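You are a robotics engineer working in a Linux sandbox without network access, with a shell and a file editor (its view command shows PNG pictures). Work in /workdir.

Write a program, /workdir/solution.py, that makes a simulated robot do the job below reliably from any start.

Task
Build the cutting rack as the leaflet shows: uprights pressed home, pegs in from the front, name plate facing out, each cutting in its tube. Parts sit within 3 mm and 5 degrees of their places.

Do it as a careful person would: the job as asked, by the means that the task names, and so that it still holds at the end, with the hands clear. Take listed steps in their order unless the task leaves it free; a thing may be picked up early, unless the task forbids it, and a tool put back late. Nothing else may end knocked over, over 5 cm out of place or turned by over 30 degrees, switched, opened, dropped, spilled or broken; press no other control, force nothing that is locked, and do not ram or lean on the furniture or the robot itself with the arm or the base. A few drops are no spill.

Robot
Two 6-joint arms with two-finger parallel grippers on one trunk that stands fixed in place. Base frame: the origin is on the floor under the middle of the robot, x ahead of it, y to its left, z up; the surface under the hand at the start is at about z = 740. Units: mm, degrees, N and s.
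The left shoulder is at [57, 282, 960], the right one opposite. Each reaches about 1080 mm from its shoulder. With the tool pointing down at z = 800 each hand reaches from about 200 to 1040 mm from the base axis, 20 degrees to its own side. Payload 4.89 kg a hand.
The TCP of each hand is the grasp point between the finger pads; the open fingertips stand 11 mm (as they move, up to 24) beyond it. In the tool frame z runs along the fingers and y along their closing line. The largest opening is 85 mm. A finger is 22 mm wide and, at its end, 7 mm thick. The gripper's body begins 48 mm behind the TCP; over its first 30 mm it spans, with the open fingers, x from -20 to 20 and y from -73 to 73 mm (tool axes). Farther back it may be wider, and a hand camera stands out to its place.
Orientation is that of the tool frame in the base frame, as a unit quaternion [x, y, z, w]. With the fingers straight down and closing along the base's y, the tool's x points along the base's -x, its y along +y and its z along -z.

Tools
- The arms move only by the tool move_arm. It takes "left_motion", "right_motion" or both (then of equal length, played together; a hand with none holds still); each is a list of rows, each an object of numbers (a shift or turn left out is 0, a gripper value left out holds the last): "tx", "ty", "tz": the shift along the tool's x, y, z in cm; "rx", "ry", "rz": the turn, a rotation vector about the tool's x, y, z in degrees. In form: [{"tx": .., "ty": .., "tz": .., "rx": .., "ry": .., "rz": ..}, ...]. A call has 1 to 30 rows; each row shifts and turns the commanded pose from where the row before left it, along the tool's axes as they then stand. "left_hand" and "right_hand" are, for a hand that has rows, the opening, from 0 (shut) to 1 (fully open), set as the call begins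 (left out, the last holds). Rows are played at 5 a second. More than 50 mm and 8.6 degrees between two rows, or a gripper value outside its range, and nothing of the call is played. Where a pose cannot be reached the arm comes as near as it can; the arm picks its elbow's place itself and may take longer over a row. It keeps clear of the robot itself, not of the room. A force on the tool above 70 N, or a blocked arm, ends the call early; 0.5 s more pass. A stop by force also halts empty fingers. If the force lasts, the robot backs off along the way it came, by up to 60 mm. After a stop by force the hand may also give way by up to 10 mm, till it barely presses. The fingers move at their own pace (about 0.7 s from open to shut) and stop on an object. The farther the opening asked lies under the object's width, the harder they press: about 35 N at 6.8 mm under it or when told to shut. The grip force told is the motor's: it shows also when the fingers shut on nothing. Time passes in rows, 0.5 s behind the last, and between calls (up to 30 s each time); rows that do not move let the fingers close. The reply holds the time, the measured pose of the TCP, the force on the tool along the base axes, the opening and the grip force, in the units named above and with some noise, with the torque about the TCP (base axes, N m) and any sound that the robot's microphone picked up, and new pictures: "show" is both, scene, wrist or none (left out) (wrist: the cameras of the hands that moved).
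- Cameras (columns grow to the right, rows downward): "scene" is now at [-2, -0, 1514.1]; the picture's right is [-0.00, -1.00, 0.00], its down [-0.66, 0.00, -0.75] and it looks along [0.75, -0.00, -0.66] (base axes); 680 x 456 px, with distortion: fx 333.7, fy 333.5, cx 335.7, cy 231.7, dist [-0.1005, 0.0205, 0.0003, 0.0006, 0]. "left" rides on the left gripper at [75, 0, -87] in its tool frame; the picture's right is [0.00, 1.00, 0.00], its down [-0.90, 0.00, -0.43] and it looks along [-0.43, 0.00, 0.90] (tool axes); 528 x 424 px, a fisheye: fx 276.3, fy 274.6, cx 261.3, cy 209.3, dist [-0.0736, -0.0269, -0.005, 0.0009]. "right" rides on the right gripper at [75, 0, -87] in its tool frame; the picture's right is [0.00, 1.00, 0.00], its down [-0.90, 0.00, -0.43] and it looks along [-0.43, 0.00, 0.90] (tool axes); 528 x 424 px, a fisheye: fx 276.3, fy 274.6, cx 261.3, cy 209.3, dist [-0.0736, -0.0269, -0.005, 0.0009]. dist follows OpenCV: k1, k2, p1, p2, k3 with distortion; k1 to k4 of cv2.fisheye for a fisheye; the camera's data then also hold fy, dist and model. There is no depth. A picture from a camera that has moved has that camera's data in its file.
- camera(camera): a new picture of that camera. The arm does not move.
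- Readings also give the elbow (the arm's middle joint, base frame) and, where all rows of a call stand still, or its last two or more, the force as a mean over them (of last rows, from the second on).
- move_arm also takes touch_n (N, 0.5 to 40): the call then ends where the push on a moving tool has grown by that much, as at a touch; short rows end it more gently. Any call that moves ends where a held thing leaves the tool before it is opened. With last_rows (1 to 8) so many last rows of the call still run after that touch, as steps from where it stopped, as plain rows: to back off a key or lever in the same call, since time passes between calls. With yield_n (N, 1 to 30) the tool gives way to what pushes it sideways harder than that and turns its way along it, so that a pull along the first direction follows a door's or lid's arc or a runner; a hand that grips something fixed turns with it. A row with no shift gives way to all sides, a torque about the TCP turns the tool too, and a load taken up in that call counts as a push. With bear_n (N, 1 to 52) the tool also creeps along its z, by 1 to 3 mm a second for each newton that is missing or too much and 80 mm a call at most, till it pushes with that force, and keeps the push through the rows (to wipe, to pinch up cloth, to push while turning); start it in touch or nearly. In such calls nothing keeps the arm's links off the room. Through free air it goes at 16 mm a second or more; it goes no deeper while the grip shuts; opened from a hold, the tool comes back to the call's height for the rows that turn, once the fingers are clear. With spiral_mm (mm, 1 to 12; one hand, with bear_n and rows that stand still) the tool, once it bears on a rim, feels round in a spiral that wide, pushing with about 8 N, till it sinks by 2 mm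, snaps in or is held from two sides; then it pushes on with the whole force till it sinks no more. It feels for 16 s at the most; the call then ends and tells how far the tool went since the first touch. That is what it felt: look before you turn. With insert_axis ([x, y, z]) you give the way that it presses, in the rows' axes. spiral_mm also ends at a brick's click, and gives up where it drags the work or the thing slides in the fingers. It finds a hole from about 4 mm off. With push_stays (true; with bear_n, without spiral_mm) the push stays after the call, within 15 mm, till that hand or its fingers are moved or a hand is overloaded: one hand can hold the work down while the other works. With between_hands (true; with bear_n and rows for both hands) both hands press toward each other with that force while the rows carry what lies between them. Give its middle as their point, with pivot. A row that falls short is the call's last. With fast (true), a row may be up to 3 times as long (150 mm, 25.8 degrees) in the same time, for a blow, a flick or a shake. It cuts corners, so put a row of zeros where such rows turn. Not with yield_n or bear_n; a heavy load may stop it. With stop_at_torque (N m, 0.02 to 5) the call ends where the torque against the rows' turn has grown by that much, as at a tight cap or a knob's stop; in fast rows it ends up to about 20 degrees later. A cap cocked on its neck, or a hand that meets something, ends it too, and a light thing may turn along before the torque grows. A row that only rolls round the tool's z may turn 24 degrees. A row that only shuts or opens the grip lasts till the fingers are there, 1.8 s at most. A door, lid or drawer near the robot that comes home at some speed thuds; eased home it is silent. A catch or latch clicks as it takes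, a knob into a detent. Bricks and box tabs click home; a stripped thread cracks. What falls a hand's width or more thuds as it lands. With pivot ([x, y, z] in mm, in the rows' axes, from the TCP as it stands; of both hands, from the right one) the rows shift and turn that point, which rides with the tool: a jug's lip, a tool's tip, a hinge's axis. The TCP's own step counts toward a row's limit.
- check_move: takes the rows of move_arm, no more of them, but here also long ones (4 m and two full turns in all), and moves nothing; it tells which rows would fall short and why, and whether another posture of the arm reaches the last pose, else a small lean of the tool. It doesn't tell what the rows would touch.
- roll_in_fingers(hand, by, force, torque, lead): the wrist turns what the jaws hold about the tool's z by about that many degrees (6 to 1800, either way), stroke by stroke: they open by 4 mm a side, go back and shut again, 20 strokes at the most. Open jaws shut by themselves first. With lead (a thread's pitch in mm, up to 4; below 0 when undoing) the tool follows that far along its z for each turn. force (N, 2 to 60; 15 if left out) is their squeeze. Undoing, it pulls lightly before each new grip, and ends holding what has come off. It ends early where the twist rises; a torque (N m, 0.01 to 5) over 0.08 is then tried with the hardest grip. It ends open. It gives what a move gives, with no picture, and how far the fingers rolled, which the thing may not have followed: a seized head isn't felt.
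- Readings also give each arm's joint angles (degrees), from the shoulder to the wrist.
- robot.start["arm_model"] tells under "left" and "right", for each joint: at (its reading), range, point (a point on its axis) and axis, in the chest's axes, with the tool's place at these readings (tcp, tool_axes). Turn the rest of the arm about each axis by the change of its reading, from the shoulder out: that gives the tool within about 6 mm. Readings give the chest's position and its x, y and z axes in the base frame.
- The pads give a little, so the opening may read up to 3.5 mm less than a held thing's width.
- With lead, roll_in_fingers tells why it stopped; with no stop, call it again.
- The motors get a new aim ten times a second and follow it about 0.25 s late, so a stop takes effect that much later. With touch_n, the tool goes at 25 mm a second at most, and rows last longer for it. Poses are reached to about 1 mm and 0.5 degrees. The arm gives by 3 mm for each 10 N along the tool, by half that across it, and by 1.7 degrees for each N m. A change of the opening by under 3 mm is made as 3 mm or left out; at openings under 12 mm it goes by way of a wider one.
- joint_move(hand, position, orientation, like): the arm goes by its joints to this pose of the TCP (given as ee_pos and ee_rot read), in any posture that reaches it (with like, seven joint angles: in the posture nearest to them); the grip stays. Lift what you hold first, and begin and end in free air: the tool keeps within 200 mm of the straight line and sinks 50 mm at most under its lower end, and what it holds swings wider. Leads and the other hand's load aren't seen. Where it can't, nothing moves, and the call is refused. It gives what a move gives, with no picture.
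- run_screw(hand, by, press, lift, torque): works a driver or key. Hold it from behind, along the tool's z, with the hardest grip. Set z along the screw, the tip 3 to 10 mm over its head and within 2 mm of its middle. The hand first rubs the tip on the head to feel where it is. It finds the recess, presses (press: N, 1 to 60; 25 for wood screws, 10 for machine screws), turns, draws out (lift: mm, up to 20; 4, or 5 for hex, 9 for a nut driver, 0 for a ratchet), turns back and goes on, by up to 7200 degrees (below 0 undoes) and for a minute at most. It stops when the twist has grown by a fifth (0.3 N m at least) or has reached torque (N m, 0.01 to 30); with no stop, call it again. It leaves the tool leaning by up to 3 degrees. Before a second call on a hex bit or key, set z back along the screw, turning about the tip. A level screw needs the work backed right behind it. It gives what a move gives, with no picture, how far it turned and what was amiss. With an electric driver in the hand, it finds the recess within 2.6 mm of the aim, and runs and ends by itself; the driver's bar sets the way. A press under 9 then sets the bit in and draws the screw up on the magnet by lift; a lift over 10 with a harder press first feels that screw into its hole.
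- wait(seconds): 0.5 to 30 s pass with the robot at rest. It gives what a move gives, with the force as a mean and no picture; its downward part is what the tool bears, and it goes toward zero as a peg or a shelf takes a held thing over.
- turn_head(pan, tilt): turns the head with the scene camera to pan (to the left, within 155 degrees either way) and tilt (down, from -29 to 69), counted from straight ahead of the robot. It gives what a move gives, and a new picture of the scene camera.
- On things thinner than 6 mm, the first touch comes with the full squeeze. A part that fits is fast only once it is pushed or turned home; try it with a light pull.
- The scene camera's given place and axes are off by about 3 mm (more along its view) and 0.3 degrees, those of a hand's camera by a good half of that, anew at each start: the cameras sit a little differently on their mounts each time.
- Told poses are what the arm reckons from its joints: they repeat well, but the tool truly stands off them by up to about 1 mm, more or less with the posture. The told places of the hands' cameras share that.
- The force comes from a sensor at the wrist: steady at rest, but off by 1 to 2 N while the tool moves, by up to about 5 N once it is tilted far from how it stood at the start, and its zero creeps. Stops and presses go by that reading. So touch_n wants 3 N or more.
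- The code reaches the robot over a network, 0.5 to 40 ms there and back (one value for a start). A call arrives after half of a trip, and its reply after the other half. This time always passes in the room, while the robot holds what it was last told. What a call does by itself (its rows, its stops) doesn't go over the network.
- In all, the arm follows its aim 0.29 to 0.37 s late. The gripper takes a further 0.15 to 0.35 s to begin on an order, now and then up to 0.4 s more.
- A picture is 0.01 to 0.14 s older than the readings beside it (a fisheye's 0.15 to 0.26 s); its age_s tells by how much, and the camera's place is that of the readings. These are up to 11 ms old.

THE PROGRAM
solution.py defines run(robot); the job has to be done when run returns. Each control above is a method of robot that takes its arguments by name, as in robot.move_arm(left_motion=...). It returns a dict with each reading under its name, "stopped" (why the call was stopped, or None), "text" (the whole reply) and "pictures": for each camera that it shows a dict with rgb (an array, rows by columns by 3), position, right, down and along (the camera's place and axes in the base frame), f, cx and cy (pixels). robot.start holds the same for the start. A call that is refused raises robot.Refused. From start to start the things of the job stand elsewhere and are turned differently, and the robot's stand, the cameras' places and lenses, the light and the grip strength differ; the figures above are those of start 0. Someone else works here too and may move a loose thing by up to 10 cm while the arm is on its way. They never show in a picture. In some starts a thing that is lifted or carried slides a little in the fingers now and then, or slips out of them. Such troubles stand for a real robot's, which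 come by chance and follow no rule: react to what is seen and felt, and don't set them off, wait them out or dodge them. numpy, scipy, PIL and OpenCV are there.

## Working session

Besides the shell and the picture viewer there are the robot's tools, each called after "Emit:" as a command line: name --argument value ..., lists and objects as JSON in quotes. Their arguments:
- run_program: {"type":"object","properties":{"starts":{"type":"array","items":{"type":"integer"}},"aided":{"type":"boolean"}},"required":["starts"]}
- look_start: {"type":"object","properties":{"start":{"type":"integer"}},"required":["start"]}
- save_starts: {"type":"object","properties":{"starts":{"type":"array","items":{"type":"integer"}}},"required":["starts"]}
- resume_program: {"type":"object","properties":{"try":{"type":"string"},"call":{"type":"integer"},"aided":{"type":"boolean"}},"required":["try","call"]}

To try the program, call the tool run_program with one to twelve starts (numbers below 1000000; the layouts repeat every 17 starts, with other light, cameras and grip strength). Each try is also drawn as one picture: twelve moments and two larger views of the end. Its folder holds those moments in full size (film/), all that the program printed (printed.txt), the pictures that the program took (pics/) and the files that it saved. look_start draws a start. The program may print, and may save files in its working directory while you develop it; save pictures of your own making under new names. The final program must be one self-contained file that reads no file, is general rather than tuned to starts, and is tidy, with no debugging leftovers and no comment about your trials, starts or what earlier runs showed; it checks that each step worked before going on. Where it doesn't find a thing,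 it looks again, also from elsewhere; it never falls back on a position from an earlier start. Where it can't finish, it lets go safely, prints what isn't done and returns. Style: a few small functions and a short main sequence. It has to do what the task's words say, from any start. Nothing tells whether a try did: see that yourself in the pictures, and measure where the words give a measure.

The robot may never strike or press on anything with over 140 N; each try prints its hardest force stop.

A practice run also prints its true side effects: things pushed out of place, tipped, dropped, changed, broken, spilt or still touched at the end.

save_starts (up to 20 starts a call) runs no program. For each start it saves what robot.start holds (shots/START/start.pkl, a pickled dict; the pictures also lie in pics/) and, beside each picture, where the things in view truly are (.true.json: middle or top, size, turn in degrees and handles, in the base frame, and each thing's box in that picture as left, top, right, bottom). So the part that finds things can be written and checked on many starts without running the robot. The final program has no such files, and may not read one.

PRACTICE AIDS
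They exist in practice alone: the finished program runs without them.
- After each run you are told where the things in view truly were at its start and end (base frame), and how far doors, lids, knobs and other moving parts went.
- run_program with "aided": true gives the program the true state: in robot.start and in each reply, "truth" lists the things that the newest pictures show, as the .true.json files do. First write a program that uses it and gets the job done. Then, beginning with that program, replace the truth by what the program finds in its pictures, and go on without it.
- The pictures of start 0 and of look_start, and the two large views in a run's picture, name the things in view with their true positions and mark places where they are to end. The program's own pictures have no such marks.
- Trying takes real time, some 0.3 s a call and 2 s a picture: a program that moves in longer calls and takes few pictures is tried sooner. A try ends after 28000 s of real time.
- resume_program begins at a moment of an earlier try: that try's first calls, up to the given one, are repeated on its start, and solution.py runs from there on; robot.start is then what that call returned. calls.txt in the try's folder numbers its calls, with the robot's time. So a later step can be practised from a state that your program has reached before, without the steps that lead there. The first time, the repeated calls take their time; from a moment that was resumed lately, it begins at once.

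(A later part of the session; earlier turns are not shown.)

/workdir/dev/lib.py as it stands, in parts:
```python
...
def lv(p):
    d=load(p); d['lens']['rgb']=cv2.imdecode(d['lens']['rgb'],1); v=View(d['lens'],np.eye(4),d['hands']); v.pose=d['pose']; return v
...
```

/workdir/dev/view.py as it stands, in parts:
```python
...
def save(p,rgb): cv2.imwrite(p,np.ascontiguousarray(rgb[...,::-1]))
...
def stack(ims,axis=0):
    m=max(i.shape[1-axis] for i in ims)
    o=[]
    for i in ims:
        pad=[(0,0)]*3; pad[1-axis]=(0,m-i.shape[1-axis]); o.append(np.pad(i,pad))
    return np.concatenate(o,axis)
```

Emit:
run_program --starts '[213,214,215,216,217,218,219,220,225,229]'

```text
start 213: the program ran to its end; ended at 1189 s after 770 calls; force stops 0; side effects: none; picture: runs/055_start213/film.png
truly, at the start (base frame, mm): rack base middle [796.0, 43.0, 756.0], turned -95.0 degrees; locking peg middle [711.0, 388.0, 749.0], turned -85.0 degrees; locking peg middle [680.0, 438.0, 749.0], turned -95.0 degrees; dark rail middle [685.0, 50.0, 756.0], turned -90.0 degrees; green rail middle [954.0, 9.0, 756.0], turned -96.0 degrees; rooting tube middle [666.0, 304.0, 808.0], turned -86.0 degrees; pothos cutting middle [854.0, -323.0, 812.0], turned -90.0 degrees; rooting tube middle [721.0, 308.0, 808.0], turned -86.0 degrees; inch plant cutting middle [884.0, 455.0, 812.0], turned -99.0 degrees; rooting tube middle [776.0, 311.0, 808.0], turned -86.0 degrees; coleus cutting middle [766.0, 474.0, 812.0], turned -99.0 degrees; rooting tube middle [642.0, -215.0, 808.0], turned -88.0 degrees; pothos cutting middle [974.0, -324.0, 812.0], turned -90.0 degrees; rooting tube middle [697.0, -213.0, 808.0], turned -88.0 degrees; inch plant cutting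 middle [825.0, 464.0, 812.0], turned -99.0 degrees; rooting tube middle [752.0, -212.0, 808.0], turned -88.0 degrees
truly, at the end (base frame, mm): rack base middle [796.0, 43.0, 756.0], turned -95.0 degrees; locking peg middle [816.0, 217.0, 851.0], turned -95.0 degrees; locking peg middle [782.0, -132.0, 851.0], turned -96.0 degrees; dark rail middle [802.0, 43.0, 793.0], turned -95.0 degrees; green rail middle [801.0, 42.0, 838.0], turned -95.0 degrees; rooting tube middle [804.0, 68.0, 807.0], turned -95.0 degrees; pothos cutting middle [814.0, 171.0, 864.0], turned -95.0 degrees; rooting tube middle [809.0, 120.0, 807.0], turned -95.0 degrees; inch plant cutting middle [809.0, 121.0, 864.0], turned -96.0 degrees; rooting tube middle [814.0, 172.0, 807.0], turned -95.0 degrees; coleus cutting middle [789.0, -88.0, 864.0], turned -96.0 degrees; rooting tube middle [789.0, -87.0, 807.0], turned -96.0 degrees; pothos cutting middle [799.0, 17.0, 864.0], turned -95.0 degrees; rooting tube middle [794.0, -35.0, 807.0], turned -95.0 degrees; inch plant cutting middle [795.0, -35.0, 864.0], turned -95.0 degrees; rooting tube middle [799.0, 17.0, 807.0], turned -95.0 degrees
The peg is not where it was; trying again
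The rack is built.

start 214: the program ran to its end; ended at 1269 s after 778 calls; force stops 0; side effects: none; picture: runs/055_start214/film.png
truly, at the start (base frame, mm): rack base middle [854.0, 4.0, 756.0], turned -98.0 degrees; locking peg middle [810.0, 408.0, 749.0], turned -101.0 degrees; locking peg middle [707.0, 337.0, 749.0], turned -55.0 degrees; dark rail middle [720.0, 6.0, 756.0], turned -92.0 degrees; green rail middle [979.0, 16.0, 756.0], turned -89.0 degrees; rooting tube middle [730.0, 265.0, 808.0], turned -90.0 degrees; pothos cutting middle [822.0, -411.0, 812.0], turned -77.0 degrees; rooting tube middle [785.0, 265.0, 808.0], turned -90.0 degrees; inch plant cutting middle [1031.0, 382.0, 812.0], turned -79.0 degrees; rooting tube middle [840.0, 265.0, 808.0], turned -90.0 degrees; coleus cutting middle [913.0, 360.0, 812.0], turned -79.0 degrees; rooting tube middle [777.0, -255.0, 808.0], turned -96.0 degrees; pothos cutting middle [939.0, -384.0, 812.0], turned -77.0 degrees; rooting tube middle [832.0, -260.0, 808.0], turned -96.0 degrees; inch plant cutting middle [972.0, 371.0, 812.0], turned -79.0 degrees; rooting tube middle [886.0, -266.0, 808.0], turned -96.0 degrees
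truly, at the end (base frame, mm): rack base middle [854.0, 4.0, 756.0], turned -98.0 degrees; locking peg middle [831.0, -169.0, 851.0], turned -98.0 degrees; locking peg middle [882.0, 177.0, 851.0], turned -98.0 degrees; dark rail middle [859.0, 3.0, 793.0], turned -98.0 degrees; green rail middle [859.0, 3.0, 838.0], turned -98.0 degrees; rooting tube middle [862.0, 29.0, 807.0], turned -98.0 degrees; pothos cutting middle [877.0, 132.0, 864.0], turned -98.0 degrees; rooting tube middle [870.0, 80.0, 807.0], turned -94.0 degrees; inch plant cutting middle [870.0, 80.0, 864.0], turned -97.0 degrees; rooting tube middle [878.0, 133.0, 807.0], turned -99.0 degrees; coleus cutting middle [840.0, -124.0, 864.0], turned -99.0 degrees; rooting tube middle [847.0, -74.0, 807.0], turned -98.0 degrees; pothos cutting middle [855.0, -23.0, 864.0], turned -98.0 degrees; rooting tube middle [855.0, -23.0, 807.0], turned -98.0 degrees; inch plant cutting middle [847.0, -73.0, 864.0], turned -98.0 degrees; rooting tube middle [840.0, -125.0, 807.0], turned -98.0 degrees
A move ended early: stopped in row 6 (right hand): the held thing left the tool; the commanded pose is now the measured one; trying again
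The cutting is not between the fingers; trying again
The rack is built.

start 215: the program ran to its end; ended at 1144 s after 729 calls; force stops 0; side effects: none; picture: runs/055_start215/film.png
truly, at the start (base frame, mm): rack base middle [845.0, -63.0, 756.0], turned -90.0 degrees; locking peg middle [709.0, 277.0, 749.0], turned -89.0 degrees; locking peg middle [737.0, 368.0, 749.0], turned 2.0 degrees; dark rail middle [741.0, -50.0, 756.0], turned -90.0 degrees; green rail middle [1012.0, -62.0, 756.0], turned -92.0 degrees; rooting tube middle [737.0, 206.0, 808.0], turned -88.0 degrees; pothos cutting middle [832.0, -463.0, 812.0], turned -81.0 degrees; rooting tube middle [792.0, 208.0, 808.0], turned -88.0 degrees; inch plant cutting middle [936.0, 336.0, 812.0], turned -98.0 degrees; rooting tube middle [847.0, 209.0, 808.0], turned -88.0 degrees; coleus cutting middle [817.0, 353.0, 812.0], turned -98.0 degrees; rooting tube middle [731.0, -315.0, 808.0], turned -90.0 degrees; pothos cutting middle [951.0, -444.0, 812.0], turned -81.0 degrees; rooting tube middle [786.0, -315.0, 808.0], turned -90.0 degrees; inch plant cutting middle [877.0, 345.0, 812.0], turned -98.0 degrees; rooting tube middle [841.0, -316.0, 808.0], turned -90.0 degrees
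truly, at the end (base frame, mm): rack base middle [845.0, -63.0, 756.0], turned -90.0 degrees; locking peg middle [847.0, 112.0, 851.0], turned -89.0 degrees; locking peg middle [849.0, -238.0, 851.0], turned -90.0 degrees; dark rail middle [851.0, -63.0, 793.0], turned -90.0 degrees; green rail middle [851.0, -63.0, 838.0], turned -90.0 degrees; rooting tube middle [851.0, -37.0, 807.0], turned -89.0 degrees; pothos cutting middle [849.0, 66.0, 864.0], turned -89.0 degrees; rooting tube middle [850.0, 15.0, 807.0], turned -89.0 degrees; inch plant cutting middle [850.0, 15.0, 864.0], turned -90.0 degrees; rooting tube middle [849.0, 66.0, 807.0], turned -89.0 degrees; coleus cutting middle [852.0, -193.0, 864.0], turned -90.0 degrees; rooting tube middle [852.0, -193.0, 807.0], turned -90.0 degrees; pothos cutting middle [851.0, -89.0, 864.0], turned -90.0 degrees; rooting tube middle [852.0, -141.0, 807.0], turned -90.0 degrees; inch plant cutting middle [852.0, -140.0, 864.0], turned -91.0 degrees; rooting tube middle [851.0, -90.0, 807.0], turned -89.0 degrees
The rack is built.

start 216: the program ran to its end; ended at 1068 s after 651 calls; force stops 0; side effects: rack right tubes tipped; picture: runs/055_start216/film.png
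truly, at the start (base frame, mm): rack base middle [817.0, 39.0, 756.0], turned -90.0 degrees; locking peg middle [649.0, 336.0, 749.0], turned -82.0 degrees; locking peg middle [661.0, 475.0, 749.0], turned -73.0 degrees; dark rail middle [682.0, 37.0, 756.0], turned -94.0 degrees; green rail middle [958.0, 39.0, 756.0], turned -92.0 degrees; rooting tube middle [728.0, 331.0, 808.0], turned -98.0 degrees; pothos cutting middle [835.0, -336.0, 812.0], turned -108.0 degrees; rooting tube middle [782.0, 324.0, 808.0], turned -98.0 degrees; inch plant cutting middle [886.0, 448.0, 812.0], turned -99.0 degrees; rooting tube middle [837.0, 316.0, 808.0], turned -98.0 degrees; coleus cutting middle [768.0, 467.0, 812.0], turned -99.0 degrees; rooting tube middle [684.0, -216.0, 808.0], turned -91.0 degrees; pothos cutting middle [949.0, -373.0, 812.0], turned -108.0 degrees; rooting tube middle [739.0, -217.0, 808.0], turned -91.0 degrees; inch plant cutting middle [827.0, 457.0, 812.0], turned -99.0 degrees; rooting tube middle [794.0, -218.0, 808.0], turned -91.0 degrees
truly, at the end (base frame, mm): rack base middle [817.0, 39.0, 756.0], turned -90.0 degrees; locking peg middle [821.0, 213.0, 851.0], turned -91.0 degrees; locking peg middle [819.0, -136.0, 851.0], turned -91.0 degrees; dark rail middle [822.0, 38.0, 793.0], turned -91.0 degrees; green rail middle [823.0, 38.0, 838.0], turned -90.0 degrees; rooting tube middle [823.0, 64.0, 807.0], turned -83.0 degrees; pothos cutting middle [835.0, -336.0, 812.0], turned -108.0 degrees; rooting tube middle [823.0, 116.0, 807.0], turned -90.0 degrees; inch plant cutting middle [886.0, 448.0, 812.0], turned -99.0 degrees; rooting tube middle [823.0, 168.0, 807.0], turned -91.0 degrees; coleus cutting middle [768.0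, 467.0, 812.0], turned -99.0 degrees; rooting tube middle [804.0, -40.0, 776.0], turned 68.0 degrees; pothos cutting middle [949.0, -373.0, 812.0], turned -108.0 degrees; rooting tube middle [748.0, -83.0, 775.0], turned -122.0 degrees; inch plant cutting middle [827.0, 457.0, 812.0], turned -99.0 degrees; rooting tube middle [738.0, -138.0, 774.0], turned 77.0 degrees
The upright is not in the fingers; trying again
The upright has moved in the fingers; trying again
The dark rail is not where it was; trying again
The tube is not where it was; trying again
Giving up: a tube has fallen. Not in place: 3 x tube, 6 x cutting

start 217: the program ran to its end; ended at 1253 s after 784 calls; force stops 0; side effects: none; picture: runs/055_start217/film.png
truly, at the start (base frame, mm): rack base middle [835.0, 9.0, 756.0], turned -93.0 degrees; locking peg middle [725.0, 343.0, 749.0], turned -103.0 degrees; locking peg middle [739.0, 434.0, 749.0], turned -83.0 degrees; dark rail middle [734.0, 11.0, 756.0], turned -88.0 degrees; green rail middle [978.0, -16.0, 756.0], turned -88.0 degrees; rooting tube middle [730.0, 265.0, 808.0], turned -90.0 degrees; pothos cutting middle [880.0, -361.0, 812.0], turned -105.0 degrees; rooting tube middle [785.0, 265.0, 808.0], turned -90.0 degrees; inch plant cutting middle [974.0, 418.0, 812.0], turned -66.0 degrees; rooting tube middle [840.0, 265.0, 808.0], turned -90.0 degrees; coleus cutting middle [865.0, 369.0, 812.0], turned -66.0 degrees; rooting tube middle [728.0, -271.0, 808.0], turned -89.0 degrees; pothos cutting middle [996.0, -391.0, 812.0], turned -105.0 degrees; rooting tube middle [783.0, -269.0, 808.0], turned -89.0 degrees; inch plant cutting middle [920.0, 393.0, 812.0], turned -66.0 degrees; rooting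 tube middle [838.0, -268.0, 808.0], turned -89.0 degrees
truly, at the end (base frame, mm): rack base middle [835.0, 9.0, 756.0], turned -93.0 degrees; locking peg middle [846.0, 183.0, 851.0], turned -93.0 degrees; locking peg middle [830.0, -166.0, 851.0], turned -93.0 degrees; dark rail middle [841.0, 8.0, 793.0], turned -93.0 degrees; green rail middle [841.0, 8.0, 838.0], turned -93.0 degrees; rooting tube middle [842.0, 34.0, 807.0], turned -93.0 degrees; pothos cutting middle [847.0, 139.0, 864.0], turned -90.0 degrees; rooting tube middle [844.0, 86.0, 807.0], turned -93.0 degrees; inch plant cutting middle [844.0, 87.0, 864.0], turned -92.0 degrees; rooting tube middle [847.0, 138.0, 807.0], turned -93.0 degrees; coleus cutting middle [835.0, -122.0, 864.0], turned -93.0 degrees; rooting tube middle [835.0, -122.0, 807.0], turned -93.0 degrees; pothos cutting middle [839.0, -18.0, 864.0], turned -93.0 degrees; rooting tube middle [837.0, -70.0, 807.0], turned -93.0 degrees; inch plant cutting middle [838.0, -70.0, 864.0], turned -93.0 degrees; rooting tube middle [840.0, -18.0, 807.0], turned -92.0 degrees
The peg is not where it was; trying again
The rack is built.

start 218: the program ran to its end; ended at 1120 s after 743 calls; force stops 0; side effects: none; picture: runs/055_start218/film.png
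truly, at the start (base frame, mm): rack base middle [732.0, 107.0, 756.0], turned -92.0 degrees; locking peg middle [617.0, 412.0, 749.0], turned -124.0 degrees; locking peg middle [608.0, 474.0, 749.0], turned -104.0 degrees; dark rail middle [630.0, 105.0, 756.0], turned -89.0 degrees; green rail middle [860.0, 99.0, 756.0], turned -81.0 degrees; rooting tube middle [693.0, 367.0, 808.0], turned -88.0 degrees; pothos cutting middle [762.0, -308.0, 812.0], turned -92.0 degrees; rooting tube middle [748.0, 369.0, 808.0], turned -88.0 degrees; inch plant cutting middle [822.0, 504.0, 812.0], turned -87.0 degrees; rooting tube middle [803.0, 370.0, 808.0], turned -88.0 degrees; coleus cutting middle [702.0, 497.0, 812.0], turned -87.0 degrees; rooting tube middle [753.0, -167.0, 808.0], turned -98.0 degrees; pothos cutting middle [882.0, -313.0, 812.0], turned -92.0 degrees; rooting tube middle [808.0, -174.0, 808.0], turned -98.0 degrees; inch plant cutting middle [762.0, 500.0, 812.0], turned -87.0 degrees; rooting tube middle [863.0, -181.0, 808.0], turned -98.0 degrees
truly, at the end (base frame, mm): rack base middle [732.0, 107.0, 756.0], turned -92.0 degrees; locking peg middle [741.0, 281.0, 851.0], turned -93.0 degrees; locking peg middle [727.0, -68.0, 851.0], turned -92.0 degrees; dark rail middle [736.0, 107.0, 793.0], turned -92.0 degrees; green rail middle [736.0, 107.0, 838.0], turned -92.0 degrees; rooting tube middle [739.0, 184.0, 807.0], turned -92.0 degrees; pothos cutting middle [742.0, 236.0, 864.0], turned -92.0 degrees; rooting tube middle [742.0, 236.0, 807.0], turned -92.0 degrees; inch plant cutting middle [739.0, 184.0, 864.0], turned -92.0 degrees; rooting tube middle [737.0, 133.0, 807.0], turned -92.0 degrees; coleus cutting middle [731.0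, -23.0, 864.0], turned -93.0 degrees; rooting tube middle [735.0, 81.0, 807.0], turned -92.0 degrees; pothos cutting middle [735.0, 80.0, 864.0], turned -92.0 degrees; rooting tube middle [733.0, 28.0, 807.0], turned -86.0 degrees; inch plant cutting middle [732.0, 28.0, 864.0], turned -92.0 degrees; rooting tube middle [730.0, -23.0, 807.0], turned -92.0 degrees
The cutting is not between the fingers; trying again
The rack is built.

start 219: the program ran to its end; ended at 1081 s after 695 calls; force stops 0; side effects: none; picture: runs/055_start219/film.png
truly, at the start (base frame, mm): rack base middle [779.0, 87.0, 756.0], turned -87.0 degrees; locking peg middle [619.0, 450.0, 749.0], turned -91.0 degrees; locking peg middle [650.0, 556.0, 749.0], turned -65.0 degrees; dark rail middle [606.0, 88.0, 756.0], turned -90.0 degrees; green rail middle [904.0, 64.0, 756.0], turned -96.0 degrees; rooting tube middle [649.0, 378.0, 808.0], turned -94.0 degrees; pothos cutting middle [797.0, -323.0, 812.0], turned -62.0 degrees; rooting tube middle [703.0, 374.0, 808.0], turned -94.0 degrees; inch plant cutting middle [822.0, 481.0, 812.0], turned -84.0 degrees; rooting tube middle [758.0, 371.0, 808.0], turned -94.0 degrees; coleus cutting middle [702.0, 469.0, 812.0], turned -84.0 degrees; rooting tube middle [615.0, -168.0, 808.0], turned -90.0 degrees; pothos cutting middle [903.0, -267.0, 812.0], turned -62.0 degrees; rooting tube middle [670.0, -168.0, 808.0], turned -90.0 degrees; inch plant cutting middle [762.0, 475.0, 812.0], turned -84.0 degrees; rooting tube middle [725.0, -168.0, 808.0], turned -90.0 degrees
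truly, at the end (base frame, mm): rack base middle [779.0, 87.0, 756.0], turned -87.0 degrees; locking peg middle [771.0, 262.0, 851.0], turned -86.0 degrees; locking peg middle [791.0, -88.0, 851.0], turned -87.0 degrees; dark rail middle [784.0, 87.0, 793.0], turned -87.0 degrees; green rail middle [784.0, 87.0, 838.0], turned -87.0 degrees; rooting tube middle [791.0, -43.0, 807.0], turned -87.0 degrees; pothos cutting middle [777.0, 217.0, 864.0], turned -87.0 degrees; rooting tube middle [780.0, 166.0, 807.0], turned -86.0 degrees; inch plant cutting middle [780.0, 166.0, 864.0], turned -87.0 degrees; rooting tube middle [777.0, 217.0, 807.0], turned -86.0 degrees; coleus cutting middle [791.0, -43.0, 864.0], turned -87.0 degrees; rooting tube middle [788.0, 9.0, 807.0], turned -87.0 degrees; pothos cutting middle [785.0, 61.0, 864.0], turned -87.0 degrees; rooting tube middle [785.0, 61.0, 807.0], turned -87.0 degrees; inch plant cutting middle [787.0, 9.0, 864.0], turned -87.0 degrees; rooting tube middle [782.0, 114.0, 807.0], turned -86.0 degrees
The rack is built.

start 220: the program ran to its end; ended at 1181 s after 783 calls; force stops 0; side effects: none; picture: runs/055_start220/film.png
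truly, at the start (base frame, mm): rack base middle [757.0, -42.0, 756.0], turned -94.0 degrees; locking peg middle [647.0, 299.0, 749.0], turned 35.0 degrees; locking peg middle [610.0, 365.0, 749.0], turned -95.0 degrees; dark rail middle [615.0, -51.0, 756.0], turned -94.0 degrees; green rail middle [866.0, -43.0, 756.0], turned -90.0 degrees; rooting tube middle [630.0, 215.0, 808.0], turned -90.0 degrees; pothos cutting middle [694.0, -459.0, 812.0], turned -76.0 degrees; rooting tube middle [685.0, 215.0, 808.0], turned -90.0 degrees; inch plant cutting middle [889.0, 338.0, 812.0], turned -85.0 degrees; rooting tube middle [740.0, 215.0, 808.0], turned -90.0 degrees; coleus cutting middle [770.0, 327.0, 812.0], turned -85.0 degrees; rooting tube middle [640.0, -314.0, 808.0], turned -88.0 degrees; pothos cutting middle [810.0, -429.0, 812.0], turned -76.0 degrees; rooting tube middle [695.0, -313.0, 808.0], turned -88.0 degrees; inch plant cutting middle [829.0, 333.0, 812.0], turned -85.0 degrees; rooting tube middle [750.0, -311.0, 808.0], turned -88.0 degrees
truly, at the end (base frame, mm): rack base middle [757.0, -42.0, 756.0], turned -94.0 degrees; locking peg middle [771.0, 132.0, 851.0], turned -93.0 degrees; locking peg middle [748.0, -217.0, 851.0], turned -94.0 degrees; dark rail middle [762.0, -42.0, 793.0], turned -94.0 degrees; green rail middle [762.0, -42.0, 838.0], turned -94.0 degrees; rooting tube middle [764.0, -16.0, 807.0], turned -93.0 degrees; pothos cutting middle [771.0, 87.0, 864.0], turned -94.0 degrees; rooting tube middle [767.0, 35.0, 807.0], turned -94.0 degrees; inch plant cutting middle [767.0, 36.0, 864.0], turned -94.0 degrees; rooting tube middle [771.0, 87.0, 807.0], turned -93.0 degrees; coleus cutting middle [754.0, -172.0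, 864.0], turned -95.0 degrees; rooting tube middle [754.0, -172.0, 807.0], turned -94.0 degrees; pothos cutting middle [761.0, -67.0, 864.0], turned -93.0 degrees; rooting tube middle [757.0, -120.0, 807.0], turned -93.0 degrees; inch plant cutting middle [758.0, -120.0, 864.0], turned -94.0 degrees; rooting tube middle [761.0, -68.0, 807.0], turned -89.0 degrees
The tube has moved in the fingers; trying again
The rack is built.

start 225: the program ran to its end; ended at 1095 s after 723 calls; force stops 0; side effects: none; picture: runs/055_start225/film.png
truly, at the start (base frame, mm): rack base middle [779.0, 85.0, 756.0], turned -90.0 degrees; locking peg middle [617.0, 441.0, 749.0], turned -91.0 degrees; locking peg middle [606.0, 504.0, 749.0], turned -37.0 degrees; dark rail middle [655.0, 90.0, 756.0], turned -91.0 degrees; green rail middle [882.0, 107.0, 756.0], turned -90.0 degrees; rooting tube middle [629.0, 357.0, 808.0], turned -88.0 degrees; pothos cutting middle [715.0, -334.0, 812.0], turned -58.0 degrees; rooting tube middle [684.0, 359.0, 808.0], turned -88.0 degrees; inch plant cutting middle [832.0, 533.0, 812.0], turned -71.0 degrees; rooting tube middle [739.0, 361.0, 808.0], turned -88.0 degrees; coleus cutting middle [719.0, 493.0, 812.0], turned -71.0 degrees; rooting tube middle [620.0, -164.0, 808.0], turned -91.0 degrees; pothos cutting middle [816.0, -270.0, 812.0], turned -58.0 degrees; rooting tube middle [675.0, -166.0, 808.0], turned -91.0 degrees; inch plant cutting middle [776.0, 513.0, 812.0], turned -71.0 degrees; rooting tube middle [730.0, -167.0, 808.0], turned -91.0 degrees
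truly, at the end (base frame, mm): rack base middle [779.0, 85.0, 756.0], turned -90.0 degrees; locking peg middle [782.0, 260.0, 851.0], turned -90.0 degrees; locking peg middle [782.0, -90.0, 851.0], turned -90.0 degrees; dark rail middle [785.0, 85.0, 793.0], turned -90.0 degrees; green rail middle [785.0, 85.0, 838.0], turned -90.0 degrees; rooting tube middle [784.0, -45.0, 807.0], turned -90.0 degrees; pothos cutting middle [784.0, 216.0, 864.0], turned -90.0 degrees; rooting tube middle [785.0, 163.0, 807.0], turned -89.0 degrees; inch plant cutting middle [785.0, 163.0, 864.0], turned -90.0 degrees; rooting tube middle [784.0, 215.0, 807.0], turned -90.0 degrees; coleus cutting middle [785.0, -45.0, 864.0], turned -90.0 degrees; rooting tube middle [785.0, 7.0, 807.0], turned -90.0 degrees; pothos cutting middle [786.0, 58.0, 864.0], turned -90.0 degrees; rooting tube middle [785.0, 58.0, 807.0], turned -85.0 degrees; inch plant cutting middle [786.0, 6.0, 864.0], turned -90.0 degrees; rooting tube middle [785.0, 111.0, 807.0], turned -95.0 degrees
The rack is built.

start 229: the program ran to its end; ended at 596 s after 369 calls; force stops 0; side effects: none; picture: runs/055_start229/film.png
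truly, at the start (base frame, mm): rack base middle [866.0, -14.0, 756.0], turned -92.0 degrees; locking peg middle [698.0, 347.0, 749.0], turned -110.0 degrees; locking peg middle [732.0, 451.0, 749.0], turned -112.0 degrees; dark rail middle [715.0, 2.0, 756.0], turned -87.0 degrees; green rail middle [972.0, -8.0, 756.0], turned -85.0 degrees; rooting tube middle [760.0, 267.0, 808.0], turned -93.0 degrees; pothos cutting middle [879.0, -354.0, 812.0], turned -101.0 degrees; rooting tube middle [815.0, 264.0, 808.0], turned -93.0 degrees; inch plant cutting middle [941.0, 431.0, 812.0], turned -55.0 degrees; rooting tube middle [870.0, 261.0, 808.0], turned -93.0 degrees; coleus cutting middle [842.0, 363.0, 812.0], turned -55.0 degrees; rooting tube middle [730.0, -265.0, 808.0], turned -90.0 degrees; pothos cutting middle [997.0, -377.0, 812.0], turned -101.0 degrees; rooting tube middle [785.0, -265.0, 808.0], turned -90.0 degrees; inch plant cutting middle [892.0, 397.0, 812.0], turned -55.0 degrees; rooting tube middle [840.0, -265.0, 808.0], turned -90.0 degrees
truly, at the end (base frame, mm): rack base middle [866.0, -14.0, 756.0], turned -92.0 degrees; locking peg middle [698.0, 347.0, 749.0], turned -110.0 degrees; locking peg middle [732.0, 451.0, 749.0], turned -112.0 degrees; dark rail middle [871.0, -14.0, 810.0], turned -92.0 degrees; green rail middle [972.0, -8.0, 756.0], turned -85.0 degrees; rooting tube middle [760.0, 267.0, 808.0], turned -93.0 degrees; pothos cutting middle [879.0, -354.0, 812.0], turned -101.0 degrees; rooting tube middle [815.0, 264.0, 808.0], turned -93.0 degrees; inch plant cutting middle [941.0, 431.0, 812.0], turned -55.0 degrees; rooting tube middle [870.0, 261.0, 808.0], turned -93.0 degrees; coleus cutting middle [842.0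, 363.0, 812.0], turned -55.0 degrees; rooting tube middle [730.0, -265.0, 808.0], turned -90.0 degrees; pothos cutting middle [997.0, -377.0, 812.0], turned -101.0 degrees; rooting tube middle [785.0, -265.0, 808.0], turned -90.0 degrees; inch plant cutting middle [892.0, 397.0, 812.0], turned -55.0 degrees; rooting tube middle [840.0, -265.0, 808.0], turned -90.0 degrees
The dark rail is not seen in its place; trying again
Giving up: the dark rail is lost. Not in place: 1 x dark rail, 1 x green rail, 2 x peg, 1 x name plate, 6 x tube, 6 x cutting
```

```bash
cd /workdir && sed -n '/=== STEP 2 /,$p' runs/055_start229/log.txt | cut -c1-150 | awk '!/HELD/ || (c++%3==2)' | head -90
```

```text
[114|197] === STEP 2 dark rail (resume call 114) real 251
[117|202]   fit42 v117 base sup 1.00 d -0.4 0.0 0.0 / 0.00 0.00 -0.06  at 866.2 -14.9 -2.36
[117|202] PICK dark rail  [715.3   1.4 752. ] right cost 2.5 w 52 o 66 at [-0.7 -1.  16.8] z [0.04, 0.18, -0.98] yaw 93 spare 172
[119|207]   r grip 66.0 -> 66.6 0.1 F [-0.8, 0.2, 1.4] 
[121|208]   fit43 v121 dark rail sup 0.89 d 0.1 0.2 0.0 / 0.00 0.00 -0.24  at 715.4 1.6 2.57
[123|213]   r move touch_n=6 err [-0.  -0.4  0.5] 0.25yaw F [-1.5, -0.5, 1.7] T-0.05 65.9 
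[125|214]   fit44 v125 dark rail sup 0.97 d -0.1 0.3 0.0 / 0.00 0.00 0.04  at 715.3 1.9 2.61
[127|217]   r grip 44.0 -> 51.8 31.4 F [-0.7, 0.3, 0.2] 
[128|219]   r move touch_n=25 err [ 0.1 -0.2  0.2] 0.01yaw F [-1.7, 0.3, -1.6] T-0.06 51.8 
[130|220]   fit47 v130 dark rail HELD sup 0.96 d -0.2 0.0 0.1 / 0.00 0.06 0.02
[130|220] PLACE dark rail [871.2 -15.1 788.7]
[133|224]   fit50 v133 dark rail HELD sup 0.90 d 0.0 -0.1 -0.0 / 0.01 0.04 0.03
[133|224]   fit51 v133 base sup 0.74 d -0.2 -0.1 0.0 / 0.00 0.00 0.09  at 866.1 -15.0 -2.27
[134|225]   r move touch_n=12 err [ 0.2  0.8 -0.1] -0.06yaw F [-1.4, -0.4, -0.3] T-0.02 51.8 
[135|230]   r move touch_n=12 err [-0.1 -0.6 -0. ] -0.07yaw F [-1.4, -0.6, -1.0] T-0.03 51.8 
[136|230]   r move touch_n=12 err [-0.2  0.4 -0.3] -0.07yaw F [-1.0, -0.5, -0.7] T-0.02 51.8 
[137|232]   r move yield_n=1.5 touch_n=12 err [0.1 0.1 0.4] -0.00yaw F [-0.5, -0.4, 0.3] T-0.02 51.8 
[139|233]   fit54 v139 dark rail HELD sup 0.94 d -0.3 -0.1 0.1 / -0.00 0.15 0.02
[140|234]   r move yield_n=1.5 touch_n=12 err [-0.  -0.9 -0.4] 0.04yaw F [-1.4, 0.1, 0.0] T-0.02 51.8 
[142|235]   fit57 v142 dark rail HELD sup 0.94 d -0.3 -0.0 0.1 / -0.00 0.10 0.01
[143|237]   r move yield_n=1.5 touch_n=12 err [-0.1  0.2 -0.1] -0.05yaw F [-1.3, 0.0, -0.4] T-0.02 51.8 
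[145|238]   fit60 v145 dark rail HELD sup 0.93 d -0.1 0.0 0.1 / 0.00 -0.01 0.00
[146|239]   r move yield_n=1.5 touch_n=12 err [ 0.1 -0.2 -0.1] -0.00yaw F [-1.0, -0.3, 0.0] T0.00 51.8 
[148|240]   fit63 v148 dark rail HELD sup 0.95 d -0.1 0.0 0.0 / 0.01 0.01 -0.02
[149|242]   r move yield_n=1.5 touch_n=12 err [-0.   0.2  0.1] -0.00yaw F [-0.9, -0.2, 0.5] T-0.01 51.8 
[151|243]   fit66 v151 dark rail HELD sup 0.93 d -0.1 0.0 0.1 / 0.00 -0.01 0.00
[152|244]   r move yield_n=1.5 touch_n=12 err [0.3 0.  0.1] -0.00yaw F [-1.4, -0.2, -0.4] T-0.02 51.8 
[154|245]   fit69 v154 dark rail HELD sup 0.94 d -0.0 0.0 0.0 / 0.00 0.00 -0.01
[155|247]   r move yield_n=1.5 touch_n=12 err [ 0.2 -0.3 -0.6] 0.05yaw F [-1.5, -0.1, 0.8] T-0.03 51.8 
[157|248]   fit72 v157 dark rail HELD sup 0.94 d -0.1 -0.0 0.0 / -0.00 0.00 0.02
[158|249]   r move yield_n=1.5 touch_n=12 err [0.2 0.1 0.5] -0.05yaw F [-1.0, -0.7, 0.1] T0.00 51.8 
[160|250]   fit75 v160 dark rail HELD sup 0.95 d -0.0 -0.0 0.0 / -0.00 -0.00 0.00
[161|252]   r move yield_n=1.5 touch_n=12 err [ 0.1  0.1 -0.3] -0.00yaw F [-0.3, -0.9, 0.5] T0.02 51.8 
[163|253]   fit78 v163 dark rail HELD sup 0.95 d -0.0 0.0 0.0 / 0.00 -0.01 -0.02
[164|254]   r move yield_n=1.5 touch_n=12 err [-0.   0.2 -0.2] -0.00yaw F [-1.3, -0.2, 0.0] T-0.03 51.8 
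[166|255]   fit81 v166 dark rail HELD sup 0.97 d 0.0 0.0 -0.0 / -0.01 0.01 -0.01
[167|257]   r move yield_n=1.5 touch_n=12 err [-0.  -0.3  0.2] 0.05yaw F [-1.4, 2.8, 0.7] T-0.05 51.8 
[169|258]   fit84 v169 dark rail HELD sup 0.96 d -0.0 -0.0 0.0 / -0.01 -0.01 0.01
[170|259]   r move yield_n=1.5 touch_n=12 err [0.6 0.  0.8] -0.05yaw F [-1.1, 3.2, 2.0] T-0.04 51.8 
[172|260]   fit87 v172 dark rail HELD sup 0.90 d 0.0 -0.0 -0.0 / -0.01 0.01 0.00
[173|262]   r move yield_n=1.5 touch_n=12 err [ 0.1 -0.2 -0.2] 0.01yaw F [-0.8, 2.5, 2.0] T-0.03 51.8 
[175|263]   fit90 v175 dark rail HELD sup 0.93 d 0.0 0.0 -0.0 / -0.01 0.01 -0.01
[176|264]   r move yield_n=1.5 touch_n=12 err [-0.5  0.1 -0.6] 0.18yaw F [-1.3, 2.7, 2.0] T0.05 51.8 
[178|265]   fit93 v178 dark rail HELD sup 0.93 d -0.0 -0.0 0.0 / 0.00 0.02 0.02
[179|267]   r move yield_n=1.5 touch_n=12 err [-0.4 -0.2 -0. ] -0.05yaw F [-0.9, 2.6, 1.2] T0.02 51.8 
[181|268]   fit96 v181 dark rail HELD sup 0.94 d 0.1 -0.0 -0.0 / -0.01 0.04 0.03
[182|269]   r grip 66.0 -> 66.6 0.0 F [-0.7, -0.4, 0.0] 
[185|272]   fit97 v185 base sup 0.42 d -1.0 1.9 0.0 / 0.00 0.00 -0.40  at 865.3 -13.0 -2.76
[185|272]   fit98 v185 dark rail sup 0.26 d 0.0 0.0 0.0 / 0.00 0.00 0.00
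[188|277]   fit99 v188 base sup 0.59 d 1.2 -1.5 0.0 / 0.00 0.00 0.43  at 866.5 -14.5 -2.34
[188|277]   fit100 v188 dark rail sup 0.27 d 0.0 0.0 0.0 / 0.00 0.00 -0.00
[188|277] TROUBLE in place : the dark rail is not seen in its place
[188|277] RECOVER dark rail
[189|278]   r grip 66.0 -> 66.6 0.0 F [-1.3, 0.1, -0.3] 
[193|282]   fit101 v193 base sup 0.63 d 0.0 -0.3 0.0 / 0.00 0.00 0.06  at 866.5 -14.9 -2.27
[193|282]   fit102 v193 base sup 0.60 d 0.0 -0.1 0.0 / 0.00 0.00 0.02  at 866.6 -15.0 -2.26
[193|282]   fit103 v193 dark rail sup 0.27 d 0.0 0.0 0.0 / 0.00 0.00 0.00
[210|314]   TRACE dark rail False [0. 0. 4.] up [0.0, 0.0, 1.0]
[227|350]   TRACE dark rail False [0. 0. 4.] up [0.0, 0.0, 1.0]
[244|390]   TRACE dark rail False [0. 0. 4.] up [0.0, 0.0, 1.0]
[260|418]   TRACE dark rail False [0. 0. 4.] up [0.0, 0.0, 1.0]
[275|441]   TRACE dark rail False [0. 0. 4.] up [0.0, 0.0, 1.0]
[291|468]   TRACE dark rail False [0. 0. 4.] up [0.0, 0.0, 1.0]
[306|491]   TRACE dark rail False [0. 0. 4.] up [0.0, 0.0, 1.0]
[322|517]   TRACE dark rail False [0. 0. 4.] up [0.0, 0.0, 1.0]
[337|540]   TRACE dark rail False [0. 0. 4.] up [0.0, 0.0, 1.0]
[353|565]   TRACE dark rail False [0. 0. 4.] up [0.0, 0.0, 1.0]
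[368|588]   TRACE dark rail False [0. 0. 4.] up [0.0, 0.0, 1.0]
[368|588] TROUBLE in recover : the dark rail is lost
[369|596] END real 678
```

```bash
cd /workdir && sed -n '/=== STEP 1 /,/=== STEP 3 /p' runs/055_start216/log.txt | cut -c1-170 | awk '!/HELD/ || (c++%3==2)' | head -90
```

```text
[79|146] === STEP 1 upright (resume call 79) real 193
[79|146] PICK upright  [ 869.1 -219.8  770. ] right cost 0.5 w 26 o 40 at [-0.  0. 91.] z [0.0, -0.0, -1.0] yaw -1 spare 72
[82|156]   r grip 40.0 -> 40.4 0.0 F [-0.4, -0.4, 0.0] 
[84|157]   fit25 v84 tube holder sup 0.86 d 0.2 -0.1 0.0 / 0.00 0.00 0.15  at 784.3 -218.1 -1.04
[84|157]   fit26 v84 upright sup 0.78 d -0.1 -0.0 0.0 / -0.04 0.18 -0.12
[86|163]   r move touch_n=6 err [ 0.  -0.1  0.2] 0.13yaw F [-0.3, -0.1, 0.2] T0.04 40.0 
[88|164]   fit27 v88 tube holder sup 0.92 d -0.1 0.3 0.0 / 0.00 0.00 -0.02  at 784.2 -217.9 -1.06
[88|164]   fit28 v88 upright sup 0.94 d -0.0 -0.0 0.1 / -0.05 0.20 0.19
[90|167]   r grip 18.0 -> 26.0 25.5 F [-0.2, -0.2, 0.1] 
[91|169]   r move touch_n=25 err [ 1.  -0.2 -1. ] 0.00yaw F [-0.2, -0.1, -0.5] T0.01 26.0 
[93|170]   fit31 v93 upright HELD sup 0.55 d -0.0 -0.1 -0.1 / 0.01 -0.24 -0.00
[93|170]   fit34 v93 upright HELD sup 0.54 d -0.1 -0.0 -3.5 / 0.03 -0.21 -0.01
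[93|170] PLACE upright [ 821.3 -136.3  764. ]
[94|174]   r move err [ 2.1 -0.5  8.6] -0.02yaw F [6.4, -0.6, 11.5] T0.17 27.2 
[96|175]   fit37 v96 upright HELD sup 0.60 d -0.1 0.3 -3.1 / 0.04 -0.17 0.00
[96|175]   fit40 v96 upright HELD sup 0.52 d -0.0 -0.2 0.0 / 0.00 -0.03 -0.01
[96|175]   fit43 v96 base sup 0.90 d 0.4 -0.7 0.0 / 0.00 0.00 -0.02  at 817.9 38.0 -0.42
[97|176]   !! stopped in row 3 (right hand): the held thing left the tool; the commanded pose is now the measured one | []
[97|176]   r move touch_n=12 err [-1.8  1.3 -5.2] -0.01yaw F [0.3, 0.7, 1.4] T0.01 16.8 stopped in row 3 (
[98|177]   r move touch_n=12 err [ 0.3 -0.7 -0.2] 0.11yaw F [-0.5, -0.2, 0.2] T0.02 16.4 
[99|178]   r move touch_n=12 err [ 0.5  0.4 -0. ] 0.11yaw F [-0.3, -0.4, 0.1] T0.00 16.4 
[100|179]   r move touch_n=12 err [-0.4 -0.2 -0.3] -0.00yaw F [-0.4, 0.1, -0.3] T0.01 16.4 
[101|180]   r move touch_n=12 err [-0.   0.4  0.7] 0.11yaw F [-0.2, -0.4, 0.0] T0.00 16.4 
[102|183]   r move touch_n=12 err [-0.2 -0.1 -0.1] 0.00yaw F [-0.5, -0.1, 0.4] T0.02 16.4 
[104|184] TROUBLE in check_hold : the upright is not in the fingers
[105|186]   r move touch_n=25 err [ 0.7  0.1 -1.2] 0.00yaw F [-0.2, 0.5, -0.4] T0.01 16.4 
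[105|186] RECOVER upright
[106|188]   r grip 40.0 -> 40.4 0.0 F [-0.8, 0.1, -0.2] 
[110|192]   fit44 v110 base sup 0.82 d -0.0 0.2 0.0 / 0.00 0.00 -0.08  at 817.9 38.2 -0.50
[110|192]   fit45 v110 base sup 0.68 d -0.0 0.0 0.0 / 0.00 0.00 -0.04  at 817.8 38.3 -0.54
[110|192]   fit46 v110 upright sup 0.29 d 0.0 0.0 0.0 / 0.00 0.00 0.00
[113|195]   fit47 v113 tube holder sup 0.30 d -0.0 0.0 0.0 / 0.00 0.00 -0.00  at 784.2 -217.9 -1.06
[113|195]   search tube holder False 784.2 -217.9 740.0 / 0.00 0.00 -1.06
[113|195]   search tube holder False 784.2 -217.9 740.0 / 0.00 0.00 -1.06
[116|198]   search tube holder False 784.2 -217.9 740.0 / 0.00 0.00 -1.06
[119|201]   search tube holder False 784.2 -217.9 740.0 / 0.00 0.00 -1.06
[122|205]   search tube holder False 784.2 -217.9 740.0 / 0.00 0.00 -1.06
[125|208]   search tube holder False 784.2 -217.9 740.0 / 0.00 0.00 -1.06
[128|213]   search tube holder False 784.2 -217.9 740.0 / 0.00 0.00 -1.06
[131|216]   search tube holder False 784.2 -217.9 740.0 / 0.00 0.00 -1.06
[134|221]   search tube holder False 784.2 -217.9 740.0 / 0.00 0.00 -1.06
[137|225]   search tube holder False 784.2 -217.9 740.0 / 0.00 0.00 -1.06
[141|235]   search tube holder False 784.2 -217.9 740.0 / 0.00 0.00 -1.06
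[144|238]   search tube holder False 784.2 -217.9 740.0 / 0.00 0.00 -1.06
[148|248]   search tube holder False 784.2 -217.9 740.0 / 0.00 0.00 -1.06
[152|257]   search tube holder False 784.2 -217.9 740.0 / 0.00 0.00 -1.06
[155|261]   search tube holder False 784.2 -217.9 740.0 / 0.00 0.00 -1.06
[158|264]   search tube holder False 784.2 -217.9 740.0 / 0.00 0.00 -1.06
[161|268]   search tube holder True 746.9 -220.9 740.0 / 0.00 0.00 9.31
[165|278]   fit48 v165 tube holder sup 0.31 d 0.0 -0.0 0.0 / 0.00 0.00 -0.00  at 746.9 -220.9 9.31
[165|278]   search tube holder False 746.9 -220.9 740.0 / 0.00 0.00 9.31
[180|294]   TRACE upright True [ 833.1 -144.6  780.2] up [0.01, -0.99, 0.12]
[180|294] RECOVERED None 825.3 -187.6 774.9 / -82.83 7.03 -8.92
[180|294] PICK upright  [ 825.3 -187.6  774.9] left cost 22.8 w 32 o 46 at [-0.  10.  61.9] z [-0.12, -0.67, -0.73] yaw 79 spare 26
[182|335]   l move err [-0.4  1.2 -4.6] -0.13yaw F [2.2, -0.3, 1.2] T-0.22 0.0 
[183|336]   l grip 46.0 -> 45.6 0.1 F [1.9, -0.6, 1.2] 
[185|338]   fit49 v185 upright sup 0.73 d 0.1 0.6 -0.0 / -0.00 0.00 -0.04  at 825.4 -187.0 169.59
[187|343]   l move touch_n=6 err [-0.5 -0.6 -0.2] 0.01yaw F [2.2, -0.7, 0.3] T-0.20 45.6 
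[189|344]   fit50 v189 upright sup 0.81 d -0.5 0.1 -0.0 / 0.00 -0.00 0.05  at 824.9 -186.8 169.64
[191|346]   l grip 24.0 -> 32.0 22.2 F [2.6, -0.8, 1.0] 
[192|348]   l move touch_n=25 err [ 0.1 -0.2 -0.7] -0.06yaw F [2.0, -0.1, -4.6] T-0.19 32.0 
[194|349]   fit51 v194 upright HELD sup 0.76 d 0.1 0.4 -0.0 / 0.06 -0.02 -0.03
[194|349] PLACE upright [ 821.2 -136.8  764. ]
[198|359]   fit54 v198 upright HELD sup 0.36 d 0.0 0.0 0.0 / -0.00 0.00 0.00
[198|359]   fit57 v198 upright HELD sup 0.43 d 0.0 -0.0 0.0 / -0.00 0.00 0.00
[198|359]   fit60 v198 upright HELD sup 0.37 d 0.0 0.0 0.0 / -0.00 0.00 0.00
[198|359] TROUBLE in check_hold : the upright has moved in the fingers
[198|359] RECOVER upright
[198|359] PLACE upright [ 825.3 -187.6  774.9]
[202|370]   fit63 v202 upright HELD sup 0.15 d -0.0 -0.0 0.0 / 0.00 -0.00 0.00
[202|370]   fit66 v202 upright HELD sup 0.24 d -0.0 -0.0 0.0 / 0.00 -0.00 0.00
[202|370] TROUBLE in check_hold : the upright has moved in the fingers
[203|371]   l move touch_n=4 err [-0.2  0.1 54.2] 0.03yaw F [2.2, -0.6, -0.1] T-0.23 32.0 stopped in row 3 (
[204|372]   l grip 46.0 -> 46.0 0.1 F [2.3, -0.6, 0.2] 
[209|387]   fit68 v209 base sup 0.77 d -0.0 -0.0 0.0 / 0.00 0.00 0.07  at 817.8 38.2 -0.47
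[209|387]   fit69 v209 base sup 0.62 d -0.0 -0.0 0.0 / 0.00 0.00 -0.00  at 817.8 38.2 -0.48
[209|387]   fit70 v209 upright sup 0.39 d 0.0 0.0 0.0 / 0.00 0.00 0.00
[224|402]   TRACE upright False [ 0.  0. 44.] up [0.0, 0.0, 1.0]
[239|441]   TRACE upright True [ 836.6 -168.9  776.2] up [-0.09, -0.92, 0.39]
[239|441] RECOVERED None 825.0 -207.8 759.1 / 18.48 92.99 142.21
[239|441] PICK upright  [ 825.  -207.8  759.1] right cost 26.8 w 32 o 46 at [ 0.  14.5 64.5] z [-0.18, -0.34, -0.92] yaw -102 spare 15
[241|476]   r grip 46.0 -> 46.4 0.1 F [0.3, 0.8, -0.5] 
[243|477]   fit71 v243 upright sup 0.78 d 0.1 0.0 0.0 / -0.00 0.00 0.08  at 825.1 -207.8 165.64
[245|482]   r move touch_n=6 err [-1.1  1.2 -0.8] 0.34yaw F [0.4, 0.7, -0.2] T0.01 46.4 
[247|483]   fit72 v247 upright sup 0.73 d -3.6 0.5 0.0 / -0.00 -0.00 -2.30  at 821.5 -207.3 163.34
[249|486]   r grip 24.0 -> 32.0 22.5 F [0.3, 0.9, -0.1] 
[250|488]   r move touch_n=25 err [ 0.3 -0.3  0.4] -0.02yaw F [0.2, 0.5, -0.7] T-0.01 32.0 
[252|489]   fit74 v252 upright HELD sup 0.92 d -0.0 0.3 -0.8 / 0.02 0.19 0.08
[252|489] PLACE upright [ 821.3 -136.8  764. ]
[256|503]   fit77 v256 upright HELD sup 0.88 d -0.2 0.1 1.3 / 0.10 -0.03 -0.00
```

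```bash
cd /workdir/dev && cat > sv.py <<'E'
# show views: sv.py run ids...
from lib import *
run=glob.glob(f'/workdir/runs/{sys.argv[1]}*')[0]; k=float(os.environ.get('K',1.5)); n=int(os.environ.get('N',2))
ims=[cv2.resize(lv(f'{run}/v{i}.pkl').lens['rgb'],None,fx=k,fy=k,interpolation=cv2.INTER_CUBIC)[::-1,::-1] for i in sys.argv[2:]]
while len(ims)%n: ims.append(ims[0]*0)
save('/workdir/tmp/'+os.environ.get('O','a')+'.png',stack([stack(ims[i:i+n],1) for i in range(0,len(ims),n)],0))
E
python3 sv.py 055_start216 88 93 96 110; O=b python3 sv.py 055_start229 181 185 188 193
```

```text
(no output)
```

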